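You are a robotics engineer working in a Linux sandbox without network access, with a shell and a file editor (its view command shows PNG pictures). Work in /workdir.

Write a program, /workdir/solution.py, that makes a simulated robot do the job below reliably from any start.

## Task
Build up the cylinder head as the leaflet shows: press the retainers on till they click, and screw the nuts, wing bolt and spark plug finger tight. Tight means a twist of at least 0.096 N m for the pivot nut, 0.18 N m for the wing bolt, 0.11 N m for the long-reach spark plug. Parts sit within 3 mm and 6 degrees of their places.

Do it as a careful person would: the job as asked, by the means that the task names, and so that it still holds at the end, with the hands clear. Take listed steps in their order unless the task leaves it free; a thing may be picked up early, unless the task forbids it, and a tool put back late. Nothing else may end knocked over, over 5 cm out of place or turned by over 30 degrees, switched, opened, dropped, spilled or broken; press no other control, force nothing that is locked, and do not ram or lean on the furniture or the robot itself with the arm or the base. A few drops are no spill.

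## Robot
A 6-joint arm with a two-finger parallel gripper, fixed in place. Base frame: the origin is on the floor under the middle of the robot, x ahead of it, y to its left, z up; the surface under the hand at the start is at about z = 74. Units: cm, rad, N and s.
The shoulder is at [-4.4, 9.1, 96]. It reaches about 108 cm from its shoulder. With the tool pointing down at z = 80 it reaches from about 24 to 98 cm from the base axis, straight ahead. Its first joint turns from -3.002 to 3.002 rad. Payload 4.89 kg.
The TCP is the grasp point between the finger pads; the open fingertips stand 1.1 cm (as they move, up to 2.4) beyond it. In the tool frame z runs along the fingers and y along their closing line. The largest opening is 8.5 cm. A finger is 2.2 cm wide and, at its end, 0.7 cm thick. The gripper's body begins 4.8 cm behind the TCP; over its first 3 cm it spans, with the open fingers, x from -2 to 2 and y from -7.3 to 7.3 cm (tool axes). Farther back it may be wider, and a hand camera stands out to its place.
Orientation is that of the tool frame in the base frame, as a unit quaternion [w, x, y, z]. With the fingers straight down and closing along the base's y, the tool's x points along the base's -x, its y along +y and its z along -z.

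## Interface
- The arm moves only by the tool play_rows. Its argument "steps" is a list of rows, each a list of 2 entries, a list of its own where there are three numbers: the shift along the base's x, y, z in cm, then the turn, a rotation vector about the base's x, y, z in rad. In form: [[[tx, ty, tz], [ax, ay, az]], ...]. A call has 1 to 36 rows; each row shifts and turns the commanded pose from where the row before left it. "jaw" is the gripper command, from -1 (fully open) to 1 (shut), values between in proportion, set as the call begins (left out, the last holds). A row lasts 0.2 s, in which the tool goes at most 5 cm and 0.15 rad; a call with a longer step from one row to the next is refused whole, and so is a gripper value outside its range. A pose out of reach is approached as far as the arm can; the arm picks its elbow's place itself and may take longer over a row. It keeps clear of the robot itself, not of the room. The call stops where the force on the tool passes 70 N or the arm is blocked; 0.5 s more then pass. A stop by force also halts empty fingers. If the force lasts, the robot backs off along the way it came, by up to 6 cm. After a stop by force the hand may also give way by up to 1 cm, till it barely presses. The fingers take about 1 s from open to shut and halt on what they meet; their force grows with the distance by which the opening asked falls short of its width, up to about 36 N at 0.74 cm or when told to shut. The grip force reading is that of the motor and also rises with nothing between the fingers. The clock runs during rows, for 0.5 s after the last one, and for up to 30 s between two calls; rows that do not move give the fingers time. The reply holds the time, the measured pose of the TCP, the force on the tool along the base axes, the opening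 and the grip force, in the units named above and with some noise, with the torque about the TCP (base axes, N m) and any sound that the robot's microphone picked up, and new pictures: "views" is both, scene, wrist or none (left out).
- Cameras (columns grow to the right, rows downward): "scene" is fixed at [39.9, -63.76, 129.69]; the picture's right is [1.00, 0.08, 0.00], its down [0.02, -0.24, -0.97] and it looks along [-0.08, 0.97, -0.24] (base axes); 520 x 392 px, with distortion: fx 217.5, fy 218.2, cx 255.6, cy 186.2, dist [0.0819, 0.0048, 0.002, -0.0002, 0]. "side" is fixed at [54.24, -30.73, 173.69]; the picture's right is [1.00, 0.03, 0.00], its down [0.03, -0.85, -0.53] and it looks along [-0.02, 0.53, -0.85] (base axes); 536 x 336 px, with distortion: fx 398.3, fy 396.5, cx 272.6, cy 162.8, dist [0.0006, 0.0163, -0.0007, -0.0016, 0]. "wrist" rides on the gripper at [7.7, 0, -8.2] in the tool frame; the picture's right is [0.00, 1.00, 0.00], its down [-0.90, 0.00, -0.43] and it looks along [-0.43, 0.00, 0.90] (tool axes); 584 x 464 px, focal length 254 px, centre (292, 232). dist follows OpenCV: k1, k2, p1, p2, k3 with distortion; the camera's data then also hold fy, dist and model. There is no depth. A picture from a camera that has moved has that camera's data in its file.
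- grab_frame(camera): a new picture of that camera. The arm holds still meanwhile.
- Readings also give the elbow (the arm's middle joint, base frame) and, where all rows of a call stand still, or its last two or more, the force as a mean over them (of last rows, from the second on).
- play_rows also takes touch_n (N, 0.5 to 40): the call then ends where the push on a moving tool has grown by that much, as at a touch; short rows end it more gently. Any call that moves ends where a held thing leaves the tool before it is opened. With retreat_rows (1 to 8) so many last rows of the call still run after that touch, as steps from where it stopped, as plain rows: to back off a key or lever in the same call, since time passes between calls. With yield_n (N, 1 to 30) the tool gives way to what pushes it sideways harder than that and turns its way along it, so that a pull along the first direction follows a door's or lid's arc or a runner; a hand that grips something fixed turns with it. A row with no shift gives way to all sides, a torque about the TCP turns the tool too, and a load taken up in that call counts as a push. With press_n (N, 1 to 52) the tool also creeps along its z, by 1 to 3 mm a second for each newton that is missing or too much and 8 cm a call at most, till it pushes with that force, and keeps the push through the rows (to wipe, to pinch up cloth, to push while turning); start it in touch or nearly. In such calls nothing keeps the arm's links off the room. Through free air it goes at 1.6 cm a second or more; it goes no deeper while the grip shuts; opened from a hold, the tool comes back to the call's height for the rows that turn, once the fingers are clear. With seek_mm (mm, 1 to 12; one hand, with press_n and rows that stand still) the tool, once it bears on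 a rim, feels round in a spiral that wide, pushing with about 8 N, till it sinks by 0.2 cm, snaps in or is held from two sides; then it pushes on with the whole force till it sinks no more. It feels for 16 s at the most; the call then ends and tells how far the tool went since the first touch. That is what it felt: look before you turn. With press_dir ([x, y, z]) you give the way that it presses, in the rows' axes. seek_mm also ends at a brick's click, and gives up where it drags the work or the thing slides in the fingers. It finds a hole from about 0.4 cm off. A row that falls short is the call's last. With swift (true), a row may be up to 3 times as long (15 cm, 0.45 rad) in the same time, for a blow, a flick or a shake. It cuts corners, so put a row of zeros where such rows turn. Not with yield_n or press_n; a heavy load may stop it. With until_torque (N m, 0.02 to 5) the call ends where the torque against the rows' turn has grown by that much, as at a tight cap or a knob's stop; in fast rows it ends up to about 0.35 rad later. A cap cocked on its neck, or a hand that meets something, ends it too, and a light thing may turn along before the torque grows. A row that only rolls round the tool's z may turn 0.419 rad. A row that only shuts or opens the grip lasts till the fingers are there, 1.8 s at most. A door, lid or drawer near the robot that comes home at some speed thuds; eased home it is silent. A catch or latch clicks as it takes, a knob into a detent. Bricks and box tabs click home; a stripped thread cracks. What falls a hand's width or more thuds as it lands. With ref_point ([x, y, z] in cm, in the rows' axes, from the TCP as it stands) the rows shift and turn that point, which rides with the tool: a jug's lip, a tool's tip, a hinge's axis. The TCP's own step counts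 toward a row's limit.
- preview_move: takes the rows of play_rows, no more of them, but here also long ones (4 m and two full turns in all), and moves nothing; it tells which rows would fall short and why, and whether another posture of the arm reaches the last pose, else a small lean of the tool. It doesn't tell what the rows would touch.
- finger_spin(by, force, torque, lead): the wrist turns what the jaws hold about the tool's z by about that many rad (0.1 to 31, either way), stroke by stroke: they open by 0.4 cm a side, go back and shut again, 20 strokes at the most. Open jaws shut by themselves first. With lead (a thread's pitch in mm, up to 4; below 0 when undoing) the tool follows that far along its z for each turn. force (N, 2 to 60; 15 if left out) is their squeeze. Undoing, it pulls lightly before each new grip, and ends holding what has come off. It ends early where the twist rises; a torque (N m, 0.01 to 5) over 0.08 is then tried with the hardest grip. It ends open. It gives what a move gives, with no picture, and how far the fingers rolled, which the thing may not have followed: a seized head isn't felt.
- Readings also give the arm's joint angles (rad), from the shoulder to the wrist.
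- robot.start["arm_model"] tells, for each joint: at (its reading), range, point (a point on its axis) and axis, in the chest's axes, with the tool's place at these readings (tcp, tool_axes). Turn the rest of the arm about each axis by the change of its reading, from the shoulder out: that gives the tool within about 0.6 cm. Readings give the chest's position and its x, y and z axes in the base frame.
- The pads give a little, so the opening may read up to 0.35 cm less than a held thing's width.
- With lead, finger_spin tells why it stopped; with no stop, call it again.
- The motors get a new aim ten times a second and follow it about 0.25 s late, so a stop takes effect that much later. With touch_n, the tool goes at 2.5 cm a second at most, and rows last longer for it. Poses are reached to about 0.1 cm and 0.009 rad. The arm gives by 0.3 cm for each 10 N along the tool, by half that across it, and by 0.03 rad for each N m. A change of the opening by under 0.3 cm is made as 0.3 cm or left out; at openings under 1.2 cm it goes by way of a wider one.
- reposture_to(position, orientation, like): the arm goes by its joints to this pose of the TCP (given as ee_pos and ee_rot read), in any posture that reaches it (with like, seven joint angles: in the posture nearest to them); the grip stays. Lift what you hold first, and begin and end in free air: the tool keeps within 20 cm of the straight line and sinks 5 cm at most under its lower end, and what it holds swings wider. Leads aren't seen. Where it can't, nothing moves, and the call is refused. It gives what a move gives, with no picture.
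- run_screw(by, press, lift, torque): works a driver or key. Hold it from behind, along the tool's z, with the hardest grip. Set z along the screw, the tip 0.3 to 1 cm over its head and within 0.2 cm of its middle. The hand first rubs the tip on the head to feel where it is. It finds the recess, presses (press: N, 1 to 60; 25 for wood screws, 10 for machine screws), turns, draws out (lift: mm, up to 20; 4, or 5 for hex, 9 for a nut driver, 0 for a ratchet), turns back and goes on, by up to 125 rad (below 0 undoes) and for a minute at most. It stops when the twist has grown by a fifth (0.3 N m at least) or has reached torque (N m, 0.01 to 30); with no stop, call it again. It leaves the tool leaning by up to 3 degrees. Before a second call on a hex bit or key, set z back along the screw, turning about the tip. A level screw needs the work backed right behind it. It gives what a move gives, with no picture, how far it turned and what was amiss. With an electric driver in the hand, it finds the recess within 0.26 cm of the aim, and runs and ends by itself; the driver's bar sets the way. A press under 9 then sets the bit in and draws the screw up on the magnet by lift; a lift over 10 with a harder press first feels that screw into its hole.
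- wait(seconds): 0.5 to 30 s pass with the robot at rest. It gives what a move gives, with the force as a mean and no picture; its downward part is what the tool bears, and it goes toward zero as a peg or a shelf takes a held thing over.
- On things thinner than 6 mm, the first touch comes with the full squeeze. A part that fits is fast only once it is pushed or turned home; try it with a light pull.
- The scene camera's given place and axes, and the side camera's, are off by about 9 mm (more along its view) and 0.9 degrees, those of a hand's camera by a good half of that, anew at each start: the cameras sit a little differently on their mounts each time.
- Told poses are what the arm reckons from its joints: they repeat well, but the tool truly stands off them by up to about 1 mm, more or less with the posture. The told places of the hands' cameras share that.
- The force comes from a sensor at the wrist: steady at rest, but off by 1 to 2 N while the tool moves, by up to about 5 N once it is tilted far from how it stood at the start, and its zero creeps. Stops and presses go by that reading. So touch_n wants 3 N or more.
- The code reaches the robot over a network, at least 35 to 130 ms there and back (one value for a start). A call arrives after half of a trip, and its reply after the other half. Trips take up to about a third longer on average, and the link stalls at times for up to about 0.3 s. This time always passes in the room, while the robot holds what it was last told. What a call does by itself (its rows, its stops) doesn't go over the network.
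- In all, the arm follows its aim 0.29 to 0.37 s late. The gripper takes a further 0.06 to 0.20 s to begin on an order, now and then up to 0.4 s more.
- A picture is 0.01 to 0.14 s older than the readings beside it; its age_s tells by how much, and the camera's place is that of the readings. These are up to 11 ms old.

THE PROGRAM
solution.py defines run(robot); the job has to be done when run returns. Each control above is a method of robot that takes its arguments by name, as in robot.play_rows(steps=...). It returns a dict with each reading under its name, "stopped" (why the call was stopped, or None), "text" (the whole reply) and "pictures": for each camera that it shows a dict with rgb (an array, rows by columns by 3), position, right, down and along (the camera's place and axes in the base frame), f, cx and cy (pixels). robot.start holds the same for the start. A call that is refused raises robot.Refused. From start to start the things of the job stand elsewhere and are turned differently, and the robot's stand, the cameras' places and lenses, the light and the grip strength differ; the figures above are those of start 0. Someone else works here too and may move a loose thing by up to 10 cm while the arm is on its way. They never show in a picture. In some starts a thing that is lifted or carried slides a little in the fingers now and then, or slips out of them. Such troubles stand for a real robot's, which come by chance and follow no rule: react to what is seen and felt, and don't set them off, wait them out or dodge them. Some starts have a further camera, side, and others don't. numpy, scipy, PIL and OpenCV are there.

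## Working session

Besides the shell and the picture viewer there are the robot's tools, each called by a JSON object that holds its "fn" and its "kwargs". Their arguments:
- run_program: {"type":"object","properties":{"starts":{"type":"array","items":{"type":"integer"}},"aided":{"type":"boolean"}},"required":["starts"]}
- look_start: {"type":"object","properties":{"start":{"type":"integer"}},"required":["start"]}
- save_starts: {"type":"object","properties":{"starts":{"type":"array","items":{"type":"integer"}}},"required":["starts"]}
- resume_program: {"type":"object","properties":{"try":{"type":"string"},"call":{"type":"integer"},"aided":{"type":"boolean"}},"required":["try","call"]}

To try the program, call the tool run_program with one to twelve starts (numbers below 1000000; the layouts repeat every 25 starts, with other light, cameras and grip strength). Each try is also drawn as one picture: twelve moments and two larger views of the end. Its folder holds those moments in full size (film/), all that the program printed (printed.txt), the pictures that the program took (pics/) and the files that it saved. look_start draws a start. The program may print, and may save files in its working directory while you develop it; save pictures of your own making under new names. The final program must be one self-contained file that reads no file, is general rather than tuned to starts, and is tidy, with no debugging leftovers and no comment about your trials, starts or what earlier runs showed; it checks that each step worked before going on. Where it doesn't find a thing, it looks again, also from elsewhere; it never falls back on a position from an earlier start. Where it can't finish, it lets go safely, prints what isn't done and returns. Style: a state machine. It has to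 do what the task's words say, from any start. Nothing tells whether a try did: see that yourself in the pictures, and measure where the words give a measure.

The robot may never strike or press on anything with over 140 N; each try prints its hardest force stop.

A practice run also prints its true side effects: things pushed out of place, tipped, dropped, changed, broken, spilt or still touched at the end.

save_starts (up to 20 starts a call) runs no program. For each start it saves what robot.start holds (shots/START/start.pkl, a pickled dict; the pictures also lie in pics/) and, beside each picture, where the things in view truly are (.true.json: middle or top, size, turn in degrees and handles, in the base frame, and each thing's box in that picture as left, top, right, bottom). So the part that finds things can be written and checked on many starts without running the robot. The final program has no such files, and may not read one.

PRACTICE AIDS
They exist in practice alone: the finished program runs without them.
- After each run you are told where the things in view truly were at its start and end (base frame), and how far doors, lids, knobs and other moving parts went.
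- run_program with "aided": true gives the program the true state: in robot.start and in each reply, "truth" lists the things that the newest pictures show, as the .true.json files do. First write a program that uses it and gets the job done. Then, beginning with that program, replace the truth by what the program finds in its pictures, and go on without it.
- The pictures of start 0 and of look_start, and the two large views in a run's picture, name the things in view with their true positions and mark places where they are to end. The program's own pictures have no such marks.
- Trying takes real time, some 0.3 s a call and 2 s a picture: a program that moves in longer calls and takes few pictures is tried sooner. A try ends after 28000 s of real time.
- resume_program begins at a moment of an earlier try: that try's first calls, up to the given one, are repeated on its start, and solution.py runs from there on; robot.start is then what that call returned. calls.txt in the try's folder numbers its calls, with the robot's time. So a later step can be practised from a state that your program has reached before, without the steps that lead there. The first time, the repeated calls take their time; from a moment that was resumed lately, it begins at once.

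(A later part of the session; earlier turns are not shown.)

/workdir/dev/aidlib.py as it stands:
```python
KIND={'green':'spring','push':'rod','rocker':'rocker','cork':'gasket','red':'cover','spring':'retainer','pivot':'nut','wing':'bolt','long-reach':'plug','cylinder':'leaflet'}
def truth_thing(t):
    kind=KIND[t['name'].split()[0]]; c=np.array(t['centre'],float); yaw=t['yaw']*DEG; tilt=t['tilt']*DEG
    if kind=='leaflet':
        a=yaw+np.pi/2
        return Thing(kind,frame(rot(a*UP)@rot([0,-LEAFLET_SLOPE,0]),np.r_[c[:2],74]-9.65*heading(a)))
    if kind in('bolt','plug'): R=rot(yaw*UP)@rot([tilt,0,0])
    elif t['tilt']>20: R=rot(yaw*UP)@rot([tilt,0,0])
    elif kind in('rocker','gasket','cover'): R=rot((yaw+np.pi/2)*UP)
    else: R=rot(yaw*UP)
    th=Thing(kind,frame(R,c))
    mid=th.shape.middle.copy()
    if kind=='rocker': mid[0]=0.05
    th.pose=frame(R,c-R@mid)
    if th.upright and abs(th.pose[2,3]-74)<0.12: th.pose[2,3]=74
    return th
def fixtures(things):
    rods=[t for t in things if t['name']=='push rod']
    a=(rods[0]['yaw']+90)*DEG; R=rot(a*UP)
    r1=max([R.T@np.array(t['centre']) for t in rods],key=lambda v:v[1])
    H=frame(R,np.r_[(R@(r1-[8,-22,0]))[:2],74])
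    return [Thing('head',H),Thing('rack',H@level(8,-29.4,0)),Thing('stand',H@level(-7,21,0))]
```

View /tmp/a.png

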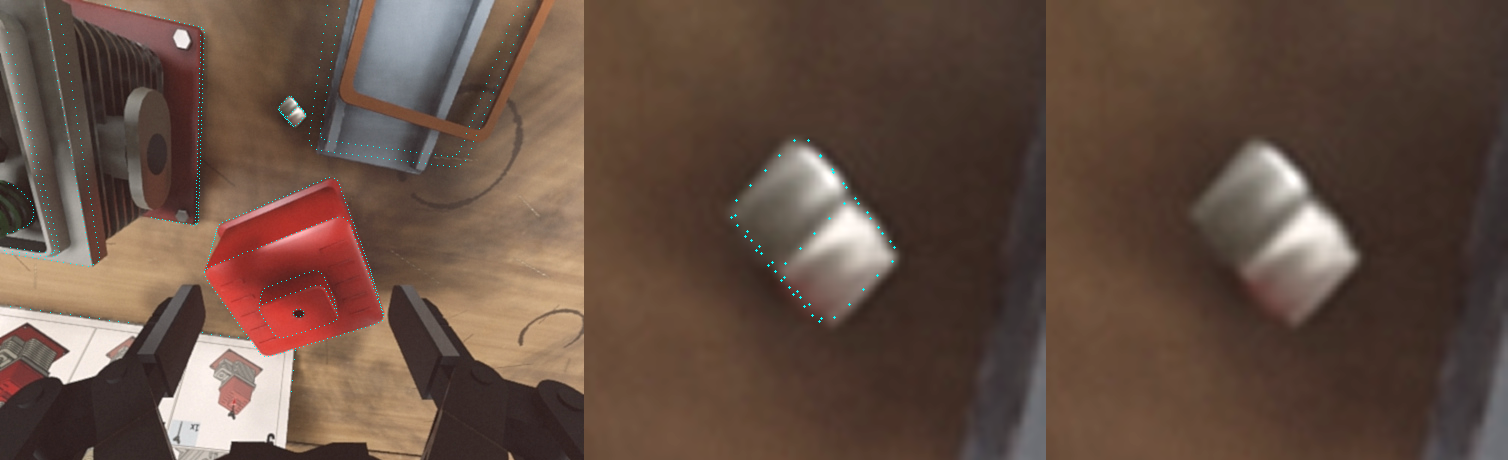

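```bash
cd /workdir; wc -l src/*; cat dev/build.sh
```

```text
  124 src/10_geometry.py
  184 src/20_arm.py
  273 src/30_bench.py
  319 src/40_planner.py
  267 src/50_vision.py
  108 src/55_search.py
  152 src/58_eyes.py
  500 src/60_job.py
 1927 total
#!/bin/bash
# build.sh final | build.sh [kind,kind,...]
cd /workdir
if [ "$1" = final ]; then cat src/[1-9]*.py > solution.py; else (cat src/[1-9]*.py dev/aidlib.py; echo "ONLY='$1'.split(',') if '$1' else None"; cat dev/log.py) > solution.py; fi
python -c "import ast;ast.parse(open('solution.py').read())" && python -m pyflakes solution.py 2>/dev/null | head; wc -l solution.py
```

```bash
cd /workdir; cat src/10_*; cat src/20_*
```

```text
"""Builds up a cylinder head as its leaflet shows, guided by the wrist camera and by touch.

Lengths are in cm and angles in rad. A pose is a 4 x 4 matrix in the robot's base frame.
"""
import collections
import enum
import itertools

import cv2
import numpy as np
from scipy import fft
from scipy.ndimage import maximum_filter1d
from scipy.optimize import least_squares
from scipy.spatial.transform import Rotation

# ---------------------------------------------------------------------------------------------
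# Poses
# ---------------------------------------------------------------------------------------------

DEG = np.pi / 180
UP = np.array([0.0, 0.0, 1.0])


def frame(rotation=None, origin=(0, 0, 0)):
    pose = np.eye(4)
    if rotation is not None:
        pose[:3, :3] = rotation
    pose[:3, 3] = origin
    return pose


def rot(vector):
    return cv2.Rodrigues(np.asarray(vector, float))[0]


def rotvec(rotation):
    return Rotation.from_matrix(rotation).as_rotvec()


def level(x, y, z, yaw=0.0):
    """An upright pose."""
    return frame(rot(yaw * UP), (x, y, z))


def shifted(pose, shift):
    return frame(pose[:3, :3], pose[:3, 3] + shift)


def turned(pose, vector, pivot):
    """The pose turned by a rotation vector about a point."""
    rotation = rot(vector)
    return frame(rotation @ pose[:3, :3], pivot + rotation @ (pose[:3, 3] - pivot))


def inverse(pose):
    return frame(pose[:3, :3].T, -pose[:3, :3].T @ pose[:3, 3])


def apply(pose, points):
    return np.asarray(points, float) @ pose[:3, :3].T + pose[:3, 3]


def apply_each(poses, points):
    return points @ poses[:, :3, :3].transpose(0, 2, 1) + poses[:, None, :3, 3]


def unit(vectors):
    return vectors / np.maximum(np.linalg.norm(vectors, axis=-1, keepdims=True), 1e-9)


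def wrap(angle):
    return (angle + np.pi) % (2 * np.pi) - np.pi


def azimuth(vector):
    return np.arctan2(vector[1], vector[0])


def heading(angle):
    return np.array([np.cos(angle), np.sin(angle), 0.0])


def swing(source, target):
    """The smallest rotation vector that takes one unit vector to another."""
    axis = np.cross(source, target)
    return unit(axis) * np.arctan2(np.linalg.norm(axis), np.dot(source, target))


def gap(a, b):
    """The level distance between two poses."""
    return np.hypot(*(a[:2, 3] - b[:2, 3]))


def hand(yaw, lean=0.0, roll=0.0):
    """A tool orientation: fingers down and closing along y, then leant about the closing line
    (camera upward if positive), rolled across it and turned about the vertical."""
    return rot(yaw * UP) @ rot([roll, 0, 0]) @ rot([0, lean, 0]) @ np.diag([-1.0, 1.0, -1.0])


def tilt_and_yaw(pose):
    tilt = swing(-UP, pose[:3, 2])
    return tilt, azimuth(-(rot(-tilt) @ pose[:3, 0]))


def line(a, b, step, angle=0.1):
    """Poses from a (left out) to b along a straight line, for small changes of orientation."""
    shift, turn = b[:3, 3] - a[:3, 3], rotvec(b[:3, :3] @ a[:3, :3].T)
    count = int(max(1, np.ceil(np.linalg.norm(shift) / step), np.ceil(np.linalg.norm(turn) / angle)))
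    return [frame(rot(turn * s) @ a[:3, :3], a[:3, 3] + shift * s)
            for s in np.arange(1, count + 1) / count]


class Setback(Exception):
    """A step did not go as planned; the job tries again from a safe state."""


class Missed(Setback):
    """The held part did not find its way in."""


class Slip(Setback):
    """The held part left the fingers."""


# ---------------------------------------------------------------------------------------------
# The arm
# ---------------------------------------------------------------------------------------------

MAX_OPENING = 8.5
PAD_HALF_WIDTH = 1.1
PAD_THICKNESS = 0.7
ROLL_LIMIT = 2.88
TOUCH = 4.0
CAMERA_PLACE = np.array([7.7, 0.0, -8.2])
STILL = [[0.0, 0.0, 0.0], [0.0, 0.0, 0.0]]


def fingertip(opening):
    """How far the fingertips stand beyond the TCP."""
    return np.interp(opening, [0, 1, 2, 3, 4, 5, 7, 8.5],
                     [2.41, 2.45, 2.44, 2.36, 2.25, 2.10, 1.63, 1.10])


def finger_balls(opening):
    """Balls (x, y, z, radius) in the tool frame that cover the fingers and their links."""
    tip, half = fingertip(opening), opening / 2
    balls = []
    for back, thickness in ((0, 0.7), (0.7, 1.1), (1.5, 1.1), (2.3, 1.2), (3.1, 1.3), (3.9, 1.7)):
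        balls += [(x, half + y, tip - back, 0.0)
                  for x in np.linspace(-PAD_HALF_WIDTH, PAD_HALF_WIDTH, 5) for y in (0, thickness)]
    share = opening / MAX_OPENING
    outer = np.linspace((half + 2.5, tip - 5.1), (5.5 + 0.9 * share, -6.8 - 1.5 * share), 6)
    inner = np.linspace((0.9, half + 0.9, tip - 4.6), (1.35, 1.3, -8.2), 5)
    balls += [(x, y, z, 0.85) for y, z in outer for x in (-0.7, 0.7)]
    balls += [(side * x, y, z, 0.8) for x, y, z in inner for side in (-1, 1)]
    balls = np.array(balls)
    return np.vstack([balls, balls * [1, -1, 1, 1]])


BODY_BALLS = np.array(
    [(0, y, -7.0, 2.3) for y in (-3.6, -1.8, 0, 1.8, 3.6)]
    + [(0, 0, z, 4.4) for z in np.arange(-9.5, -20, -2.0)]
    + [(0, 0, z, 5.2) for z in (-21, -24, -27)]
    + [(8.5, 0, -9.7, 3.2), (5.5, 0, -11, 2.4)])


class Kinematics:
    """Closed-form joint angles of the arm in the posture that it starts in."""

    def __init__(self, start):
        model = start["arm_model"]
        origin, axes = np.array(start["chest position"]), np.array(start["chest axes"])
        points = origin + np.array(model["point"]) @ axes
        joint_axes = np.array(model["axis"]) @ axes
        side = joint_axes[1]

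        def span(a, b):
            return np.linalg.norm(np.cross(points[a] - points[b], side))

        self.base = points[0]
        self.upper, self.fore = span(3, 1), span(4, 3)
        self.fore_offset = (points[4] - points[0]) @ side
        self.offset = (points[6] - points[0]) @ side
        self.wrist = (points[5] - points[6]) @ joint_axes[5]
        self.tool = (origin + np.array(model["tcp"]) @ axes - points[5]) @ joint_axes[6]

    def solve(self, poses):
        """For each pose: is it well within reach, the first and last joint, and balls on the arm."""
        poses = np.asarray(poses).reshape(-1, 4, 4)
        across, along = poses[:, :3, 0], poses[:, :3, 2]
        centre = poses[:, :3, 3] - self.tool * along - self.base
        radius = np.maximum(np.hypot(centre[:, 0], centre[:, 1]), self.offset)
        first = np.arctan2(centre[:, 1], centre[:, 0]) - np.arcsin(self.offset / radius)
        out = np.stack([np.cos(first), np.sin(first), 0 * first], 1)
        side = np.cross(UP, out)
        link = unit(np.cross(side, along))
        wrist = centre + self.wrist * link
        forward, height = (wrist * out).sum(1), wrist[:, 2]
        reach = np.hypot(forward, height)
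        last = np.arctan2((np.cross(link, across) * along).sum(1), (link * across).sum(1))
        fine = ((reach < self.upper + self.fore - 0.6) & (reach > 19) & (forward > 10)
                & (abs(last) < ROLL_LIMIT) & (abs((side * along).sum(1)) < 0.9))
        cosine = (self.upper ** 2 + reach ** 2 - self.fore ** 2) / (2 * self.upper * reach)
        lift = (np.arctan2(forward, height) - np.arccos(np.clip(cosine, -1, 1)))[:, None]
        elbow = self.upper * (np.sin(lift) * out + np.cos(lift) * UP) + self.fore_offset * side
        fore_end = wrist + (self.fore_offset - self.offset) * side
        centres = [wrist, wrist + 2.5 * link, (wrist + centre) / 2, centre - 2.5 * link,
                   (wrist + fore_end) / 2, fore_end - 2 * side]
        centres += [fore_end + share * (elbow - fore_end) for share in (0, 0.15, 0.3, 0.5)]
        return fine, first, last, np.stack(centres, 1) + self.base


class Arm:
    """Plays poses as rows and keeps the newest readings."""

    def __init__(self, robot):
        self.robot = robot
        self.kinematics = Kinematics(robot.start)
        self.sounds = []
        self.read(robot.start)
        self.opening = self.width

    def read(self, reply):
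        w, x, y, z = reply["ee_rot"]
        self.reply = reply
        self.pose = frame(Rotation.from_quat([x, y, z, w]).as_matrix(), reply["ee_pos"])
        self.width, self.roll = reply["width"], reply["joint angles"][-1]
        self.torque = reply["torque"][2]
        self.force = np.array(reply.get("mean force", reply["wrist_force"]))
        self.sounds += [text for text in reply.get("text", "").splitlines() if text.startswith("heard")]

    def heard(self, sound):
        return any(sound in text for text in self.sounds)

    def call(self, rows, **options):
        """One call of play_rows. Tells whether it stopped early."""
        try:
            self.read(self.robot.play_rows(steps=rows, **options))
        except self.robot.Refused as refusal:
            raise Setback(f"a move was refused: {refusal}") from refusal
        stopped = self.reply["stopped"] or ""
        if "left the tool" in stopped:
            raise Slip("the part slipped out of the fingers")
        if "out of reach" in self.reply["text"]:
            raise Setback("a pose was out of reach")
        return bool(stopped)

    def play(self, poses, rest=0, **options):
        """Goes through the poses, one to a row. Tells whether a touch or a twist ended the move."""
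        rows, aim = [], self.pose
        for pose in poses:
            shift = np.round(pose[:3, 3] - aim[:3, 3], 2)
            turn = np.round(rotvec(pose[:3, :3] @ aim[:3, :3].T), 4)
            aim = frame(rot(turn) @ aim[:3, :3], aim[:3, 3] + shift)
            rows.append([shift.tolist(), turn.tolist()])
        rows += [STILL] * rest
        for first in range(0, len(rows), 36):
            if self.call(rows[first:first + 36], **options):
                if "touch_n" not in options and "until_torque" not in options:
                    raise Setback("the arm was stopped on its way")
                return True
        return False

    def go(self, pose, step=1.0, **options):
        return self.play(line(self.pose, pose, step), **options)

    def slide(self, shift, step=1.0, **options):
        return self.go(shifted(self.pose, shift), step, **options)

    def feel(self, pose, step=0.12):
        """Creeps toward a pose. Tells whether it touched something on the way."""
        return self.go(pose, step, touch_n=TOUCH)

    def turn(self, angle, pivot, step, **options):
        """Turns the tool clockwise about a vertical axis."""
        angles = np.linspace(0, angle, int(abs(angle) / step) + 2)[1:]
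        return self.play([turned(self.pose, -part * UP, pivot) for part in angles], **options)

    def rest(self, rows=3, **options):
        self.call([STILL] * rows, **options)

    def jaw(self, opening):
        """The gripper command for an opening."""
        self.opening = float(np.clip(opening, 0, MAX_OPENING))
        return 1 - 2 * self.opening / MAX_OPENING

    def set_jaws(self, opening):
        """Opens or shuts the fingers and waits till they stand still."""
        self.rest(1, jaw=self.jaw(opening))
        for _ in range(4):
            before = self.width
            if abs(before - self.opening) < 0.12:
                return
            self.rest(1)
            if abs(self.width - before) < 0.06:
                return

    def twist(self, readings):
        """The torque about the vertical, at rest."""
        values = []
        for _ in range(readings):
            self.rest(1)
            values.append(self.torque)
        return np.mean(values)

    def picture(self):
        self.rest(1, views="wrist")
        return self.reply["pictures"]["wrist"]
```

```bash
cd /workdir; cat src/30_*
```

```text
# ---------------------------------------------------------------------------------------------
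# Shapes
# ---------------------------------------------------------------------------------------------


class Solid:
    """A convex body between two level outlines. The camera looks for its edges unless it is
    'plain'; a 'mark' is only a line on another body."""

    def __init__(self, bottom, top, z0, z1, role="body"):
        self.low = np.c_[bottom, np.full(len(bottom), z0)]
        self.high = np.c_[top, np.full(len(top), z1)]
        self.role = role
        self.round = False

    def moved(self, pose):
        self.low, self.high = apply(pose, self.low), apply(pose, self.high)
        return self

    def faces(self):
        """The normals of the sides, the bottom and the top, and a point on each."""
        sides = unit(np.cross(np.roll(self.low, -1, 0) - self.low, self.high - self.low))
        up = unit(np.cross(self.low, np.roll(self.low, -1, 0)).sum(0))
        return np.vstack([sides, -up, up]), np.vstack([self.low, self.low[0], self.high[0]])

    def edges(self, spacing):
        """Rows of a point on an edge, the edge's direction and the normals of its two faces."""
        *sides, down, up = self.faces()[0]
        lines = []
        for k, side in enumerate(sides):
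            following = (k + 1) % len(sides)
            lines.append((self.high[k], self.high[following], side, up))
            if self.role == "body":
                lines.append((self.low[k], self.low[following], side, down))
                lines.append((self.low[k], self.high[k], sides[k - 1], side))
        rows = []
        for a, b, first, second in lines:
            count = int(np.linalg.norm(b - a) / spacing + 0.7)
            rows += [(a + (b - a) * (k + 0.5) / count, unit(b - a), first, second) for k in range(count)]
        return rows


def polygon(width, sides):
    """The outline of a regular polygon, by its width across the flats."""
    angles = (np.arange(sides) + 0.5) * 2 * np.pi / sides
    return width / 2 / np.cos(np.pi / sides) * np.c_[np.cos(angles), np.sin(angles)]


def oblong(half_x, half_y, corner=0.0):
    """The outline of a rectangle with rounded corners."""
    steps = np.linspace(0, np.pi / 2, 4) if corner else [0.0]
    return np.array([np.array([sx * (half_x - corner), sy * (half_y - corner)])
                     + corner * heading(k * np.pi / 2 + step)[:2]
                     for k, (sx, sy) in enumerate([(1, 1), (-1, 1), (-1, -1), (1, -1)]) for step in steps])


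def prism(outline, z0, z1, at=(0, 0), role="body"):
    outline = np.add(outline, at)
    return Solid(outline, outline, z0, z1, role)


def drum(width, z0, z1, at=(0, 0), top=None, role="body"):
    sides = 20 if width > 1 else 16
    solid = Solid(polygon(width, sides) + at, polygon(top or width, sides) + at, z0, z1, role)
    solid.round = True
    return solid


def mark(outline, z, at=(0, 0)):
    return prism(outline, z - 0.01, z, at, "mark")


def hole(width, z, at=(0, 0)):
    return mark(polygon(width, 12 if width > 0.7 else 8), z, at)


class Shape:
    """Solids joined to one thing, with points along the edges that a camera can see of it."""

    def __init__(self, solids, spacing=0.25, margin=0.0):
        self.margin = margin
        self.bodies = [solid for solid in solids if solid.role != "mark"]
        faces = [solid.faces() for solid in self.bodies]
        self.normals = np.vstack([normals for normals, _ in faces])
        self.offsets = np.concatenate([(normals * points).sum(1) for normals, points in faces])
        self.firsts = np.cumsum([0] + [len(normals) for normals, _ in faces[:-1]])
        self.corners = [np.vstack([solid.low, solid.high]) for solid in self.bodies]
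        low = np.array([corners.min(0) for corners in self.corners])
        high = np.array([corners.max(0) for corners in self.corners])
        self.centres, self.halves = (low + high) / 2, (high - low) / 2
        self.round = np.array([solid.round for solid in self.bodies])
        self.middle = (low.min(0) + high.max(0)) / 2
        self.radius = np.linalg.norm(np.vstack(self.corners) - self.middle, axis=1).max()
        edges, marks = [np.array([row for solid in solids if solid.role == role
                                  for row in solid.edges(spacing)]).reshape(-1, 4, 3)
                        for role in ("body", "mark")]
        point, _, first, second = edges.transpose(1, 0, 2)
        buried = sum(self.contains(point + 0.02 * way) for way in (first + second, first - second, second - first))
        self.edges = np.vstack([edges[buried % 2 == 0], marks])
        self.on_body = np.arange(len(self.edges)) < len(self.edges) - len(marks)

    def contains(self, points):
        heights = points @ self.normals.T - self.offsets
        return (np.maximum.reduceat(heights, self.firsts, 1) < 0).any(1)

    def hides(self, points, eye):
        """Whether the shape stands between each point and the eye."""
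        near = points @ self.normals.T - self.offsets + 0.02
        far = eye @ self.normals.T - self.offsets + 0.02
        share = near / np.where(near == far, 1e-9, near - far)
        enter = np.where(near > 0, np.where(far > 0, 2, share), 0)
        leave = np.where(far > 0, share, 1)
        return (np.maximum.reduceat(enter, self.firsts, 1) < np.minimum.reduceat(leave, self.firsts, 1)).any(1)

    def outline(self, eye):
        """Which edge points show from the eye: creases, and the contours of round faces."""
        point, _, first, second = self.edges.transpose(1, 0, 2)
        a, b = ((eye - point) * first).sum(1) > 0, ((eye - point) * second).sum(1) > 0
        shown = np.flatnonzero(np.where((first * second).sum(1) > 0.8, a != b, a | b))
        return shown[~self.hides(point[shown], eye)]

    def distance(self, points):
        """How far each point is from the boxes and drums round the bodies; negative inside."""
        offset = np.abs(points[..., None, :] - self.centres)
        excess = offset - self.halves
        radial = np.hypot(offset[..., 0], offset[..., 1]) - self.halves[:, 0]
        excess[..., 0] = np.where(self.round, radial, excess[..., 0])
        excess[..., 1] = np.where(self.round, -99, excess[..., 1])
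        each = np.linalg.norm(np.maximum(excess, 0), axis=-1) + np.minimum(excess.max(-1), 0)
        return each.min(-1) - self.margin


# ---------------------------------------------------------------------------------------------
# What stands on the bench
# ---------------------------------------------------------------------------------------------

# The head's frame has its origin on the table under the centre post, x toward the valves and the
# plug hole toward -y. A part's frame has its origin at the end that goes on first and its z upward
# when fitted; a rocker's x points to its tapered end.
SIDES = (-2.6, 2.6)
VALVE_X, SOCKET_X = 2.6, -2.4
PLUG_HOLE = (0.0, -9.0)
STUD_TOP = 16.0
RACK_HOLES = {"rod": [(0, 7.45), (0, 2.95)], "bolt": [(0, -2.03)], "plug": [(0, -7.32)]}
STAND_HEIGHT = 1.4
LEAFLET_SLOPE = 54 * DEG
WING = np.array([(0.3, 8.2), (1.1, 8.2), (1.75, 8.95), (1.73, 9.72), (1.0, 9.76), (0.3, 9.05)])
ON_EDGE = frame(rot([np.pi / 2, 0, 0]))

SHAPES = {
    "spring": Shape([drum(2.21, 0, 2.37), hole(1.68, 2.37)]),
    "retainer": Shape([drum(1.7, 0, 0.3, role="plain"), drum(2.31, 0.3, 1.07), hole(0.7, 1.07)]),
    "nut": Shape([prism(polygon(1.66, 6), 0.03, 1.14), hole(0.95, 1.2), hole(1.6, 1.2)]),
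    "rod": Shape([drum(0.55, 0, 10.45)], 0.32),
    "rocker": Shape([drum(1.87, 0, 1.33), drum(1.5, 0, 1.33, (-2.42, 0)), hole(0.97, 1.33),
                     prism([(-2.42, -0.74), (0, -0.74), (0, 0.74), (-2.42, 0.74)], 0, 1.33),
                     prism([(0, -0.85), (3.13, -0.41), (3.13, 0.41), (0, 0.85)], 0, 1.33)]),
    "gasket": Shape([prism(oblong(0.35, 5.3), 0, 0.27, (x, 0), "plain") for x in (-5.03, 5.03)]
                    + [prism(oblong(4.9, 0.35), 0, 0.27, (0, y), "plain") for y in (-5.45, 5.45)]
                    + [mark(oblong(5.39, 5.8, 0.8), 0.28), mark(oblong(4.68, 5.09, 0.55), 0.28)], 0.45),
    "cover": Shape([Solid(oblong(5.36, 5.76, 0.7), oblong(4.74, 5.14, 0.7), 0, 6.5),
                    prism(oblong(1.68, 2.3, 0.6), 6.5, 8.07), hole(0.7, 8.07)], 0.35),
    "bolt": Shape([drum(0.58, 0, 7.75), drum(1.62, 7.75, 7.95), drum(1.06, 7.95, 9.0)]
                  + [prism(WING, -0.2, 0.2).moved(level(0, 0, 0, yaw) @ ON_EDGE) for yaw in (0, np.pi)]),
    "plug": Shape([drum(1.35, 0, 1.87), drum(1.92, 1.87, 2.95), prism(polygon(2.1, 6), 2.95, 4.02),
                   drum(1.3, 4.02, 7.2, top=1.02), drum(0.45, 7.2, 8.1)]),
    "head": Shape([prism(oblong(7, 10), 0, 0.65, (0, -2.2)),
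                   prism(oblong(5.1, 5.5, 1), 0.65, 9.4, role="plain"),
                   prism(oblong(5.38, 5.78), 9.4, 10.03), drum(1.78, 10.03, 12.03), hole(1.3, 12.03),
                   mark(oblong(4.62, 5.02, 0.5), 10.7), mark(oblong(4.42, 4.82, 0.3), 10.7),
                   prism(oblong(3.2, 3.2), 0.65, 6, (0, -8.2), "plain"),
                   prism(oblong(1.9, 2.9), 6, 8.47, (0, -7.9), "plain"), hole(1.5, 8.47, PLUG_HOLE),
                   prism(oblong(3, 1.5), 2.5, 8.5, (0, 6.5), "plain")]
                  + [drum(1.1, 0.65, 1.2, (x, y), role="plain") for x in (-6.1, 6.1) for y in (-11.15, 6.8)]
                  + [solid for y in SIDES for solid in (
                      drum(1.3, 10, 10.55, (SOCKET_X, y), role="plain"), hole(1.0, 10.6, (SOCKET_X, y)),
                      drum(1.4, 10, 13.6, (0, y), role="plain"), drum(0.78, 13.6, STUD_TOP, (0, y)),
                      drum(0.6, 10, 13.5, (VALVE_X, y), role="plain"))], 0.3),
    "rack": Shape([prism(oblong(1.67, 9.46), 0, 3), hole(0.72, 3, *RACK_HOLES["bolt"]),
                   hole(1.5, 3, *RACK_HOLES["plug"])], 0.3),
    "stand": Shape([prism(oblong(6, 4.3), 0, STAND_HEIGHT, role="plain")]),
    "leaflet": Shape([prism(oblong(16.4, 21), -25, 0, (16.4, 0), "plain"),
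                      mark(oblong(16.4, 21), 0.01, (16.4, 0))], 1.0, margin=0.5),
}
SHAFTS = ("rod", "bolt", "plug")


def lying(kind, roll=0.0, lift=0.0):
    """A part's pose on its side, with its top end toward +x. The bolt rests on its collar."""
    pitch = 4.8 * DEG if kind == "bolt" else 0.0
    pose = frame(rot([0, np.pi / 2 - pitch, 0]) @ rot(roll * UP))
    return shifted(pose, (lift - apply(pose, np.vstack(SHAPES[kind].corners))[:, 2].min()) * UP)


class Thing:
    def __init__(self, kind, pose, shape=None):
        self.kind, self.pose = kind, pose
        self.shape = shape or SHAPES[kind]
        self.fitted = False
        self.failed_grasps = []

    @property
    def middle(self):
        return apply(self.pose, self.shape.middle)

    @property
    def upright(self):
        return self.pose[2, 2] > 0.95

    @property
    def on_its_side(self):
        return abs(self.pose[2, 2]) < 0.7

    @property
    def roll(self):
        """How a thing on its side is turned about its own axis."""
        return azimuth(self.pose[2, :2] * (-1, 1))

    @property
    def bottom(self):
        return apply(self.pose, np.vstack(self.shape.corners))[:, 2].min()

    @property
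    def top(self):
        return apply(self.pose, np.vstack(self.shape.corners))[:, 2].max()

    def points(self):
        """Points all over the thing's bodies, in its own frame."""
        return np.vstack([np.linspace(solid.low, solid.high, int(np.ptp(corners[:, 2]) / 1.5) + 2)
                          [:, ::4 if solid.round else 1].reshape(-1, 3)
                          for solid, corners in zip(self.shape.bodies, self.shape.corners)])

    def distance(self, points):
        return self.shape.distance(apply(inverse(self.pose), points))

    def hides(self, points, eye):
        back = inverse(self.pose)
        return self.shape.hides(apply(back, points), apply(back, eye))


class Bench:
    """The table's height, the things found on it and the outline of the area that they cover."""

    def __init__(self, table):
        self.table = table
        self.things, self.unseen = [], []
        self.area = None

    def all(self, kind):
        return [thing for thing in self.things if thing.kind == kind]

    def loose(self, kind):
        return [thing for thing in self.all(kind) if not thing.fitted]

    @property
    def head(self):
        return self.all("head")[0]

    def outline_area(self):
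        """Notes the area among the things, which is sure to be on the table."""
        spots = [thing.pose[:2, 3] for thing in self.things]
        self.area = cv2.convexHull(np.array(spots, np.float32))

    def distance(self, points, skip=(), limit=9.0):
        """How far each point is from the nearest thing, up to a limit."""
        nearest = np.full(np.shape(points)[:-1], limit)
        for thing in self.things + self.unseen:
            if thing not in skip:
                close = np.linalg.norm(points - thing.middle, axis=-1) < thing.shape.radius + limit
                nearest[close] = np.minimum(nearest[close], thing.distance(points[close]))
        return nearest
```

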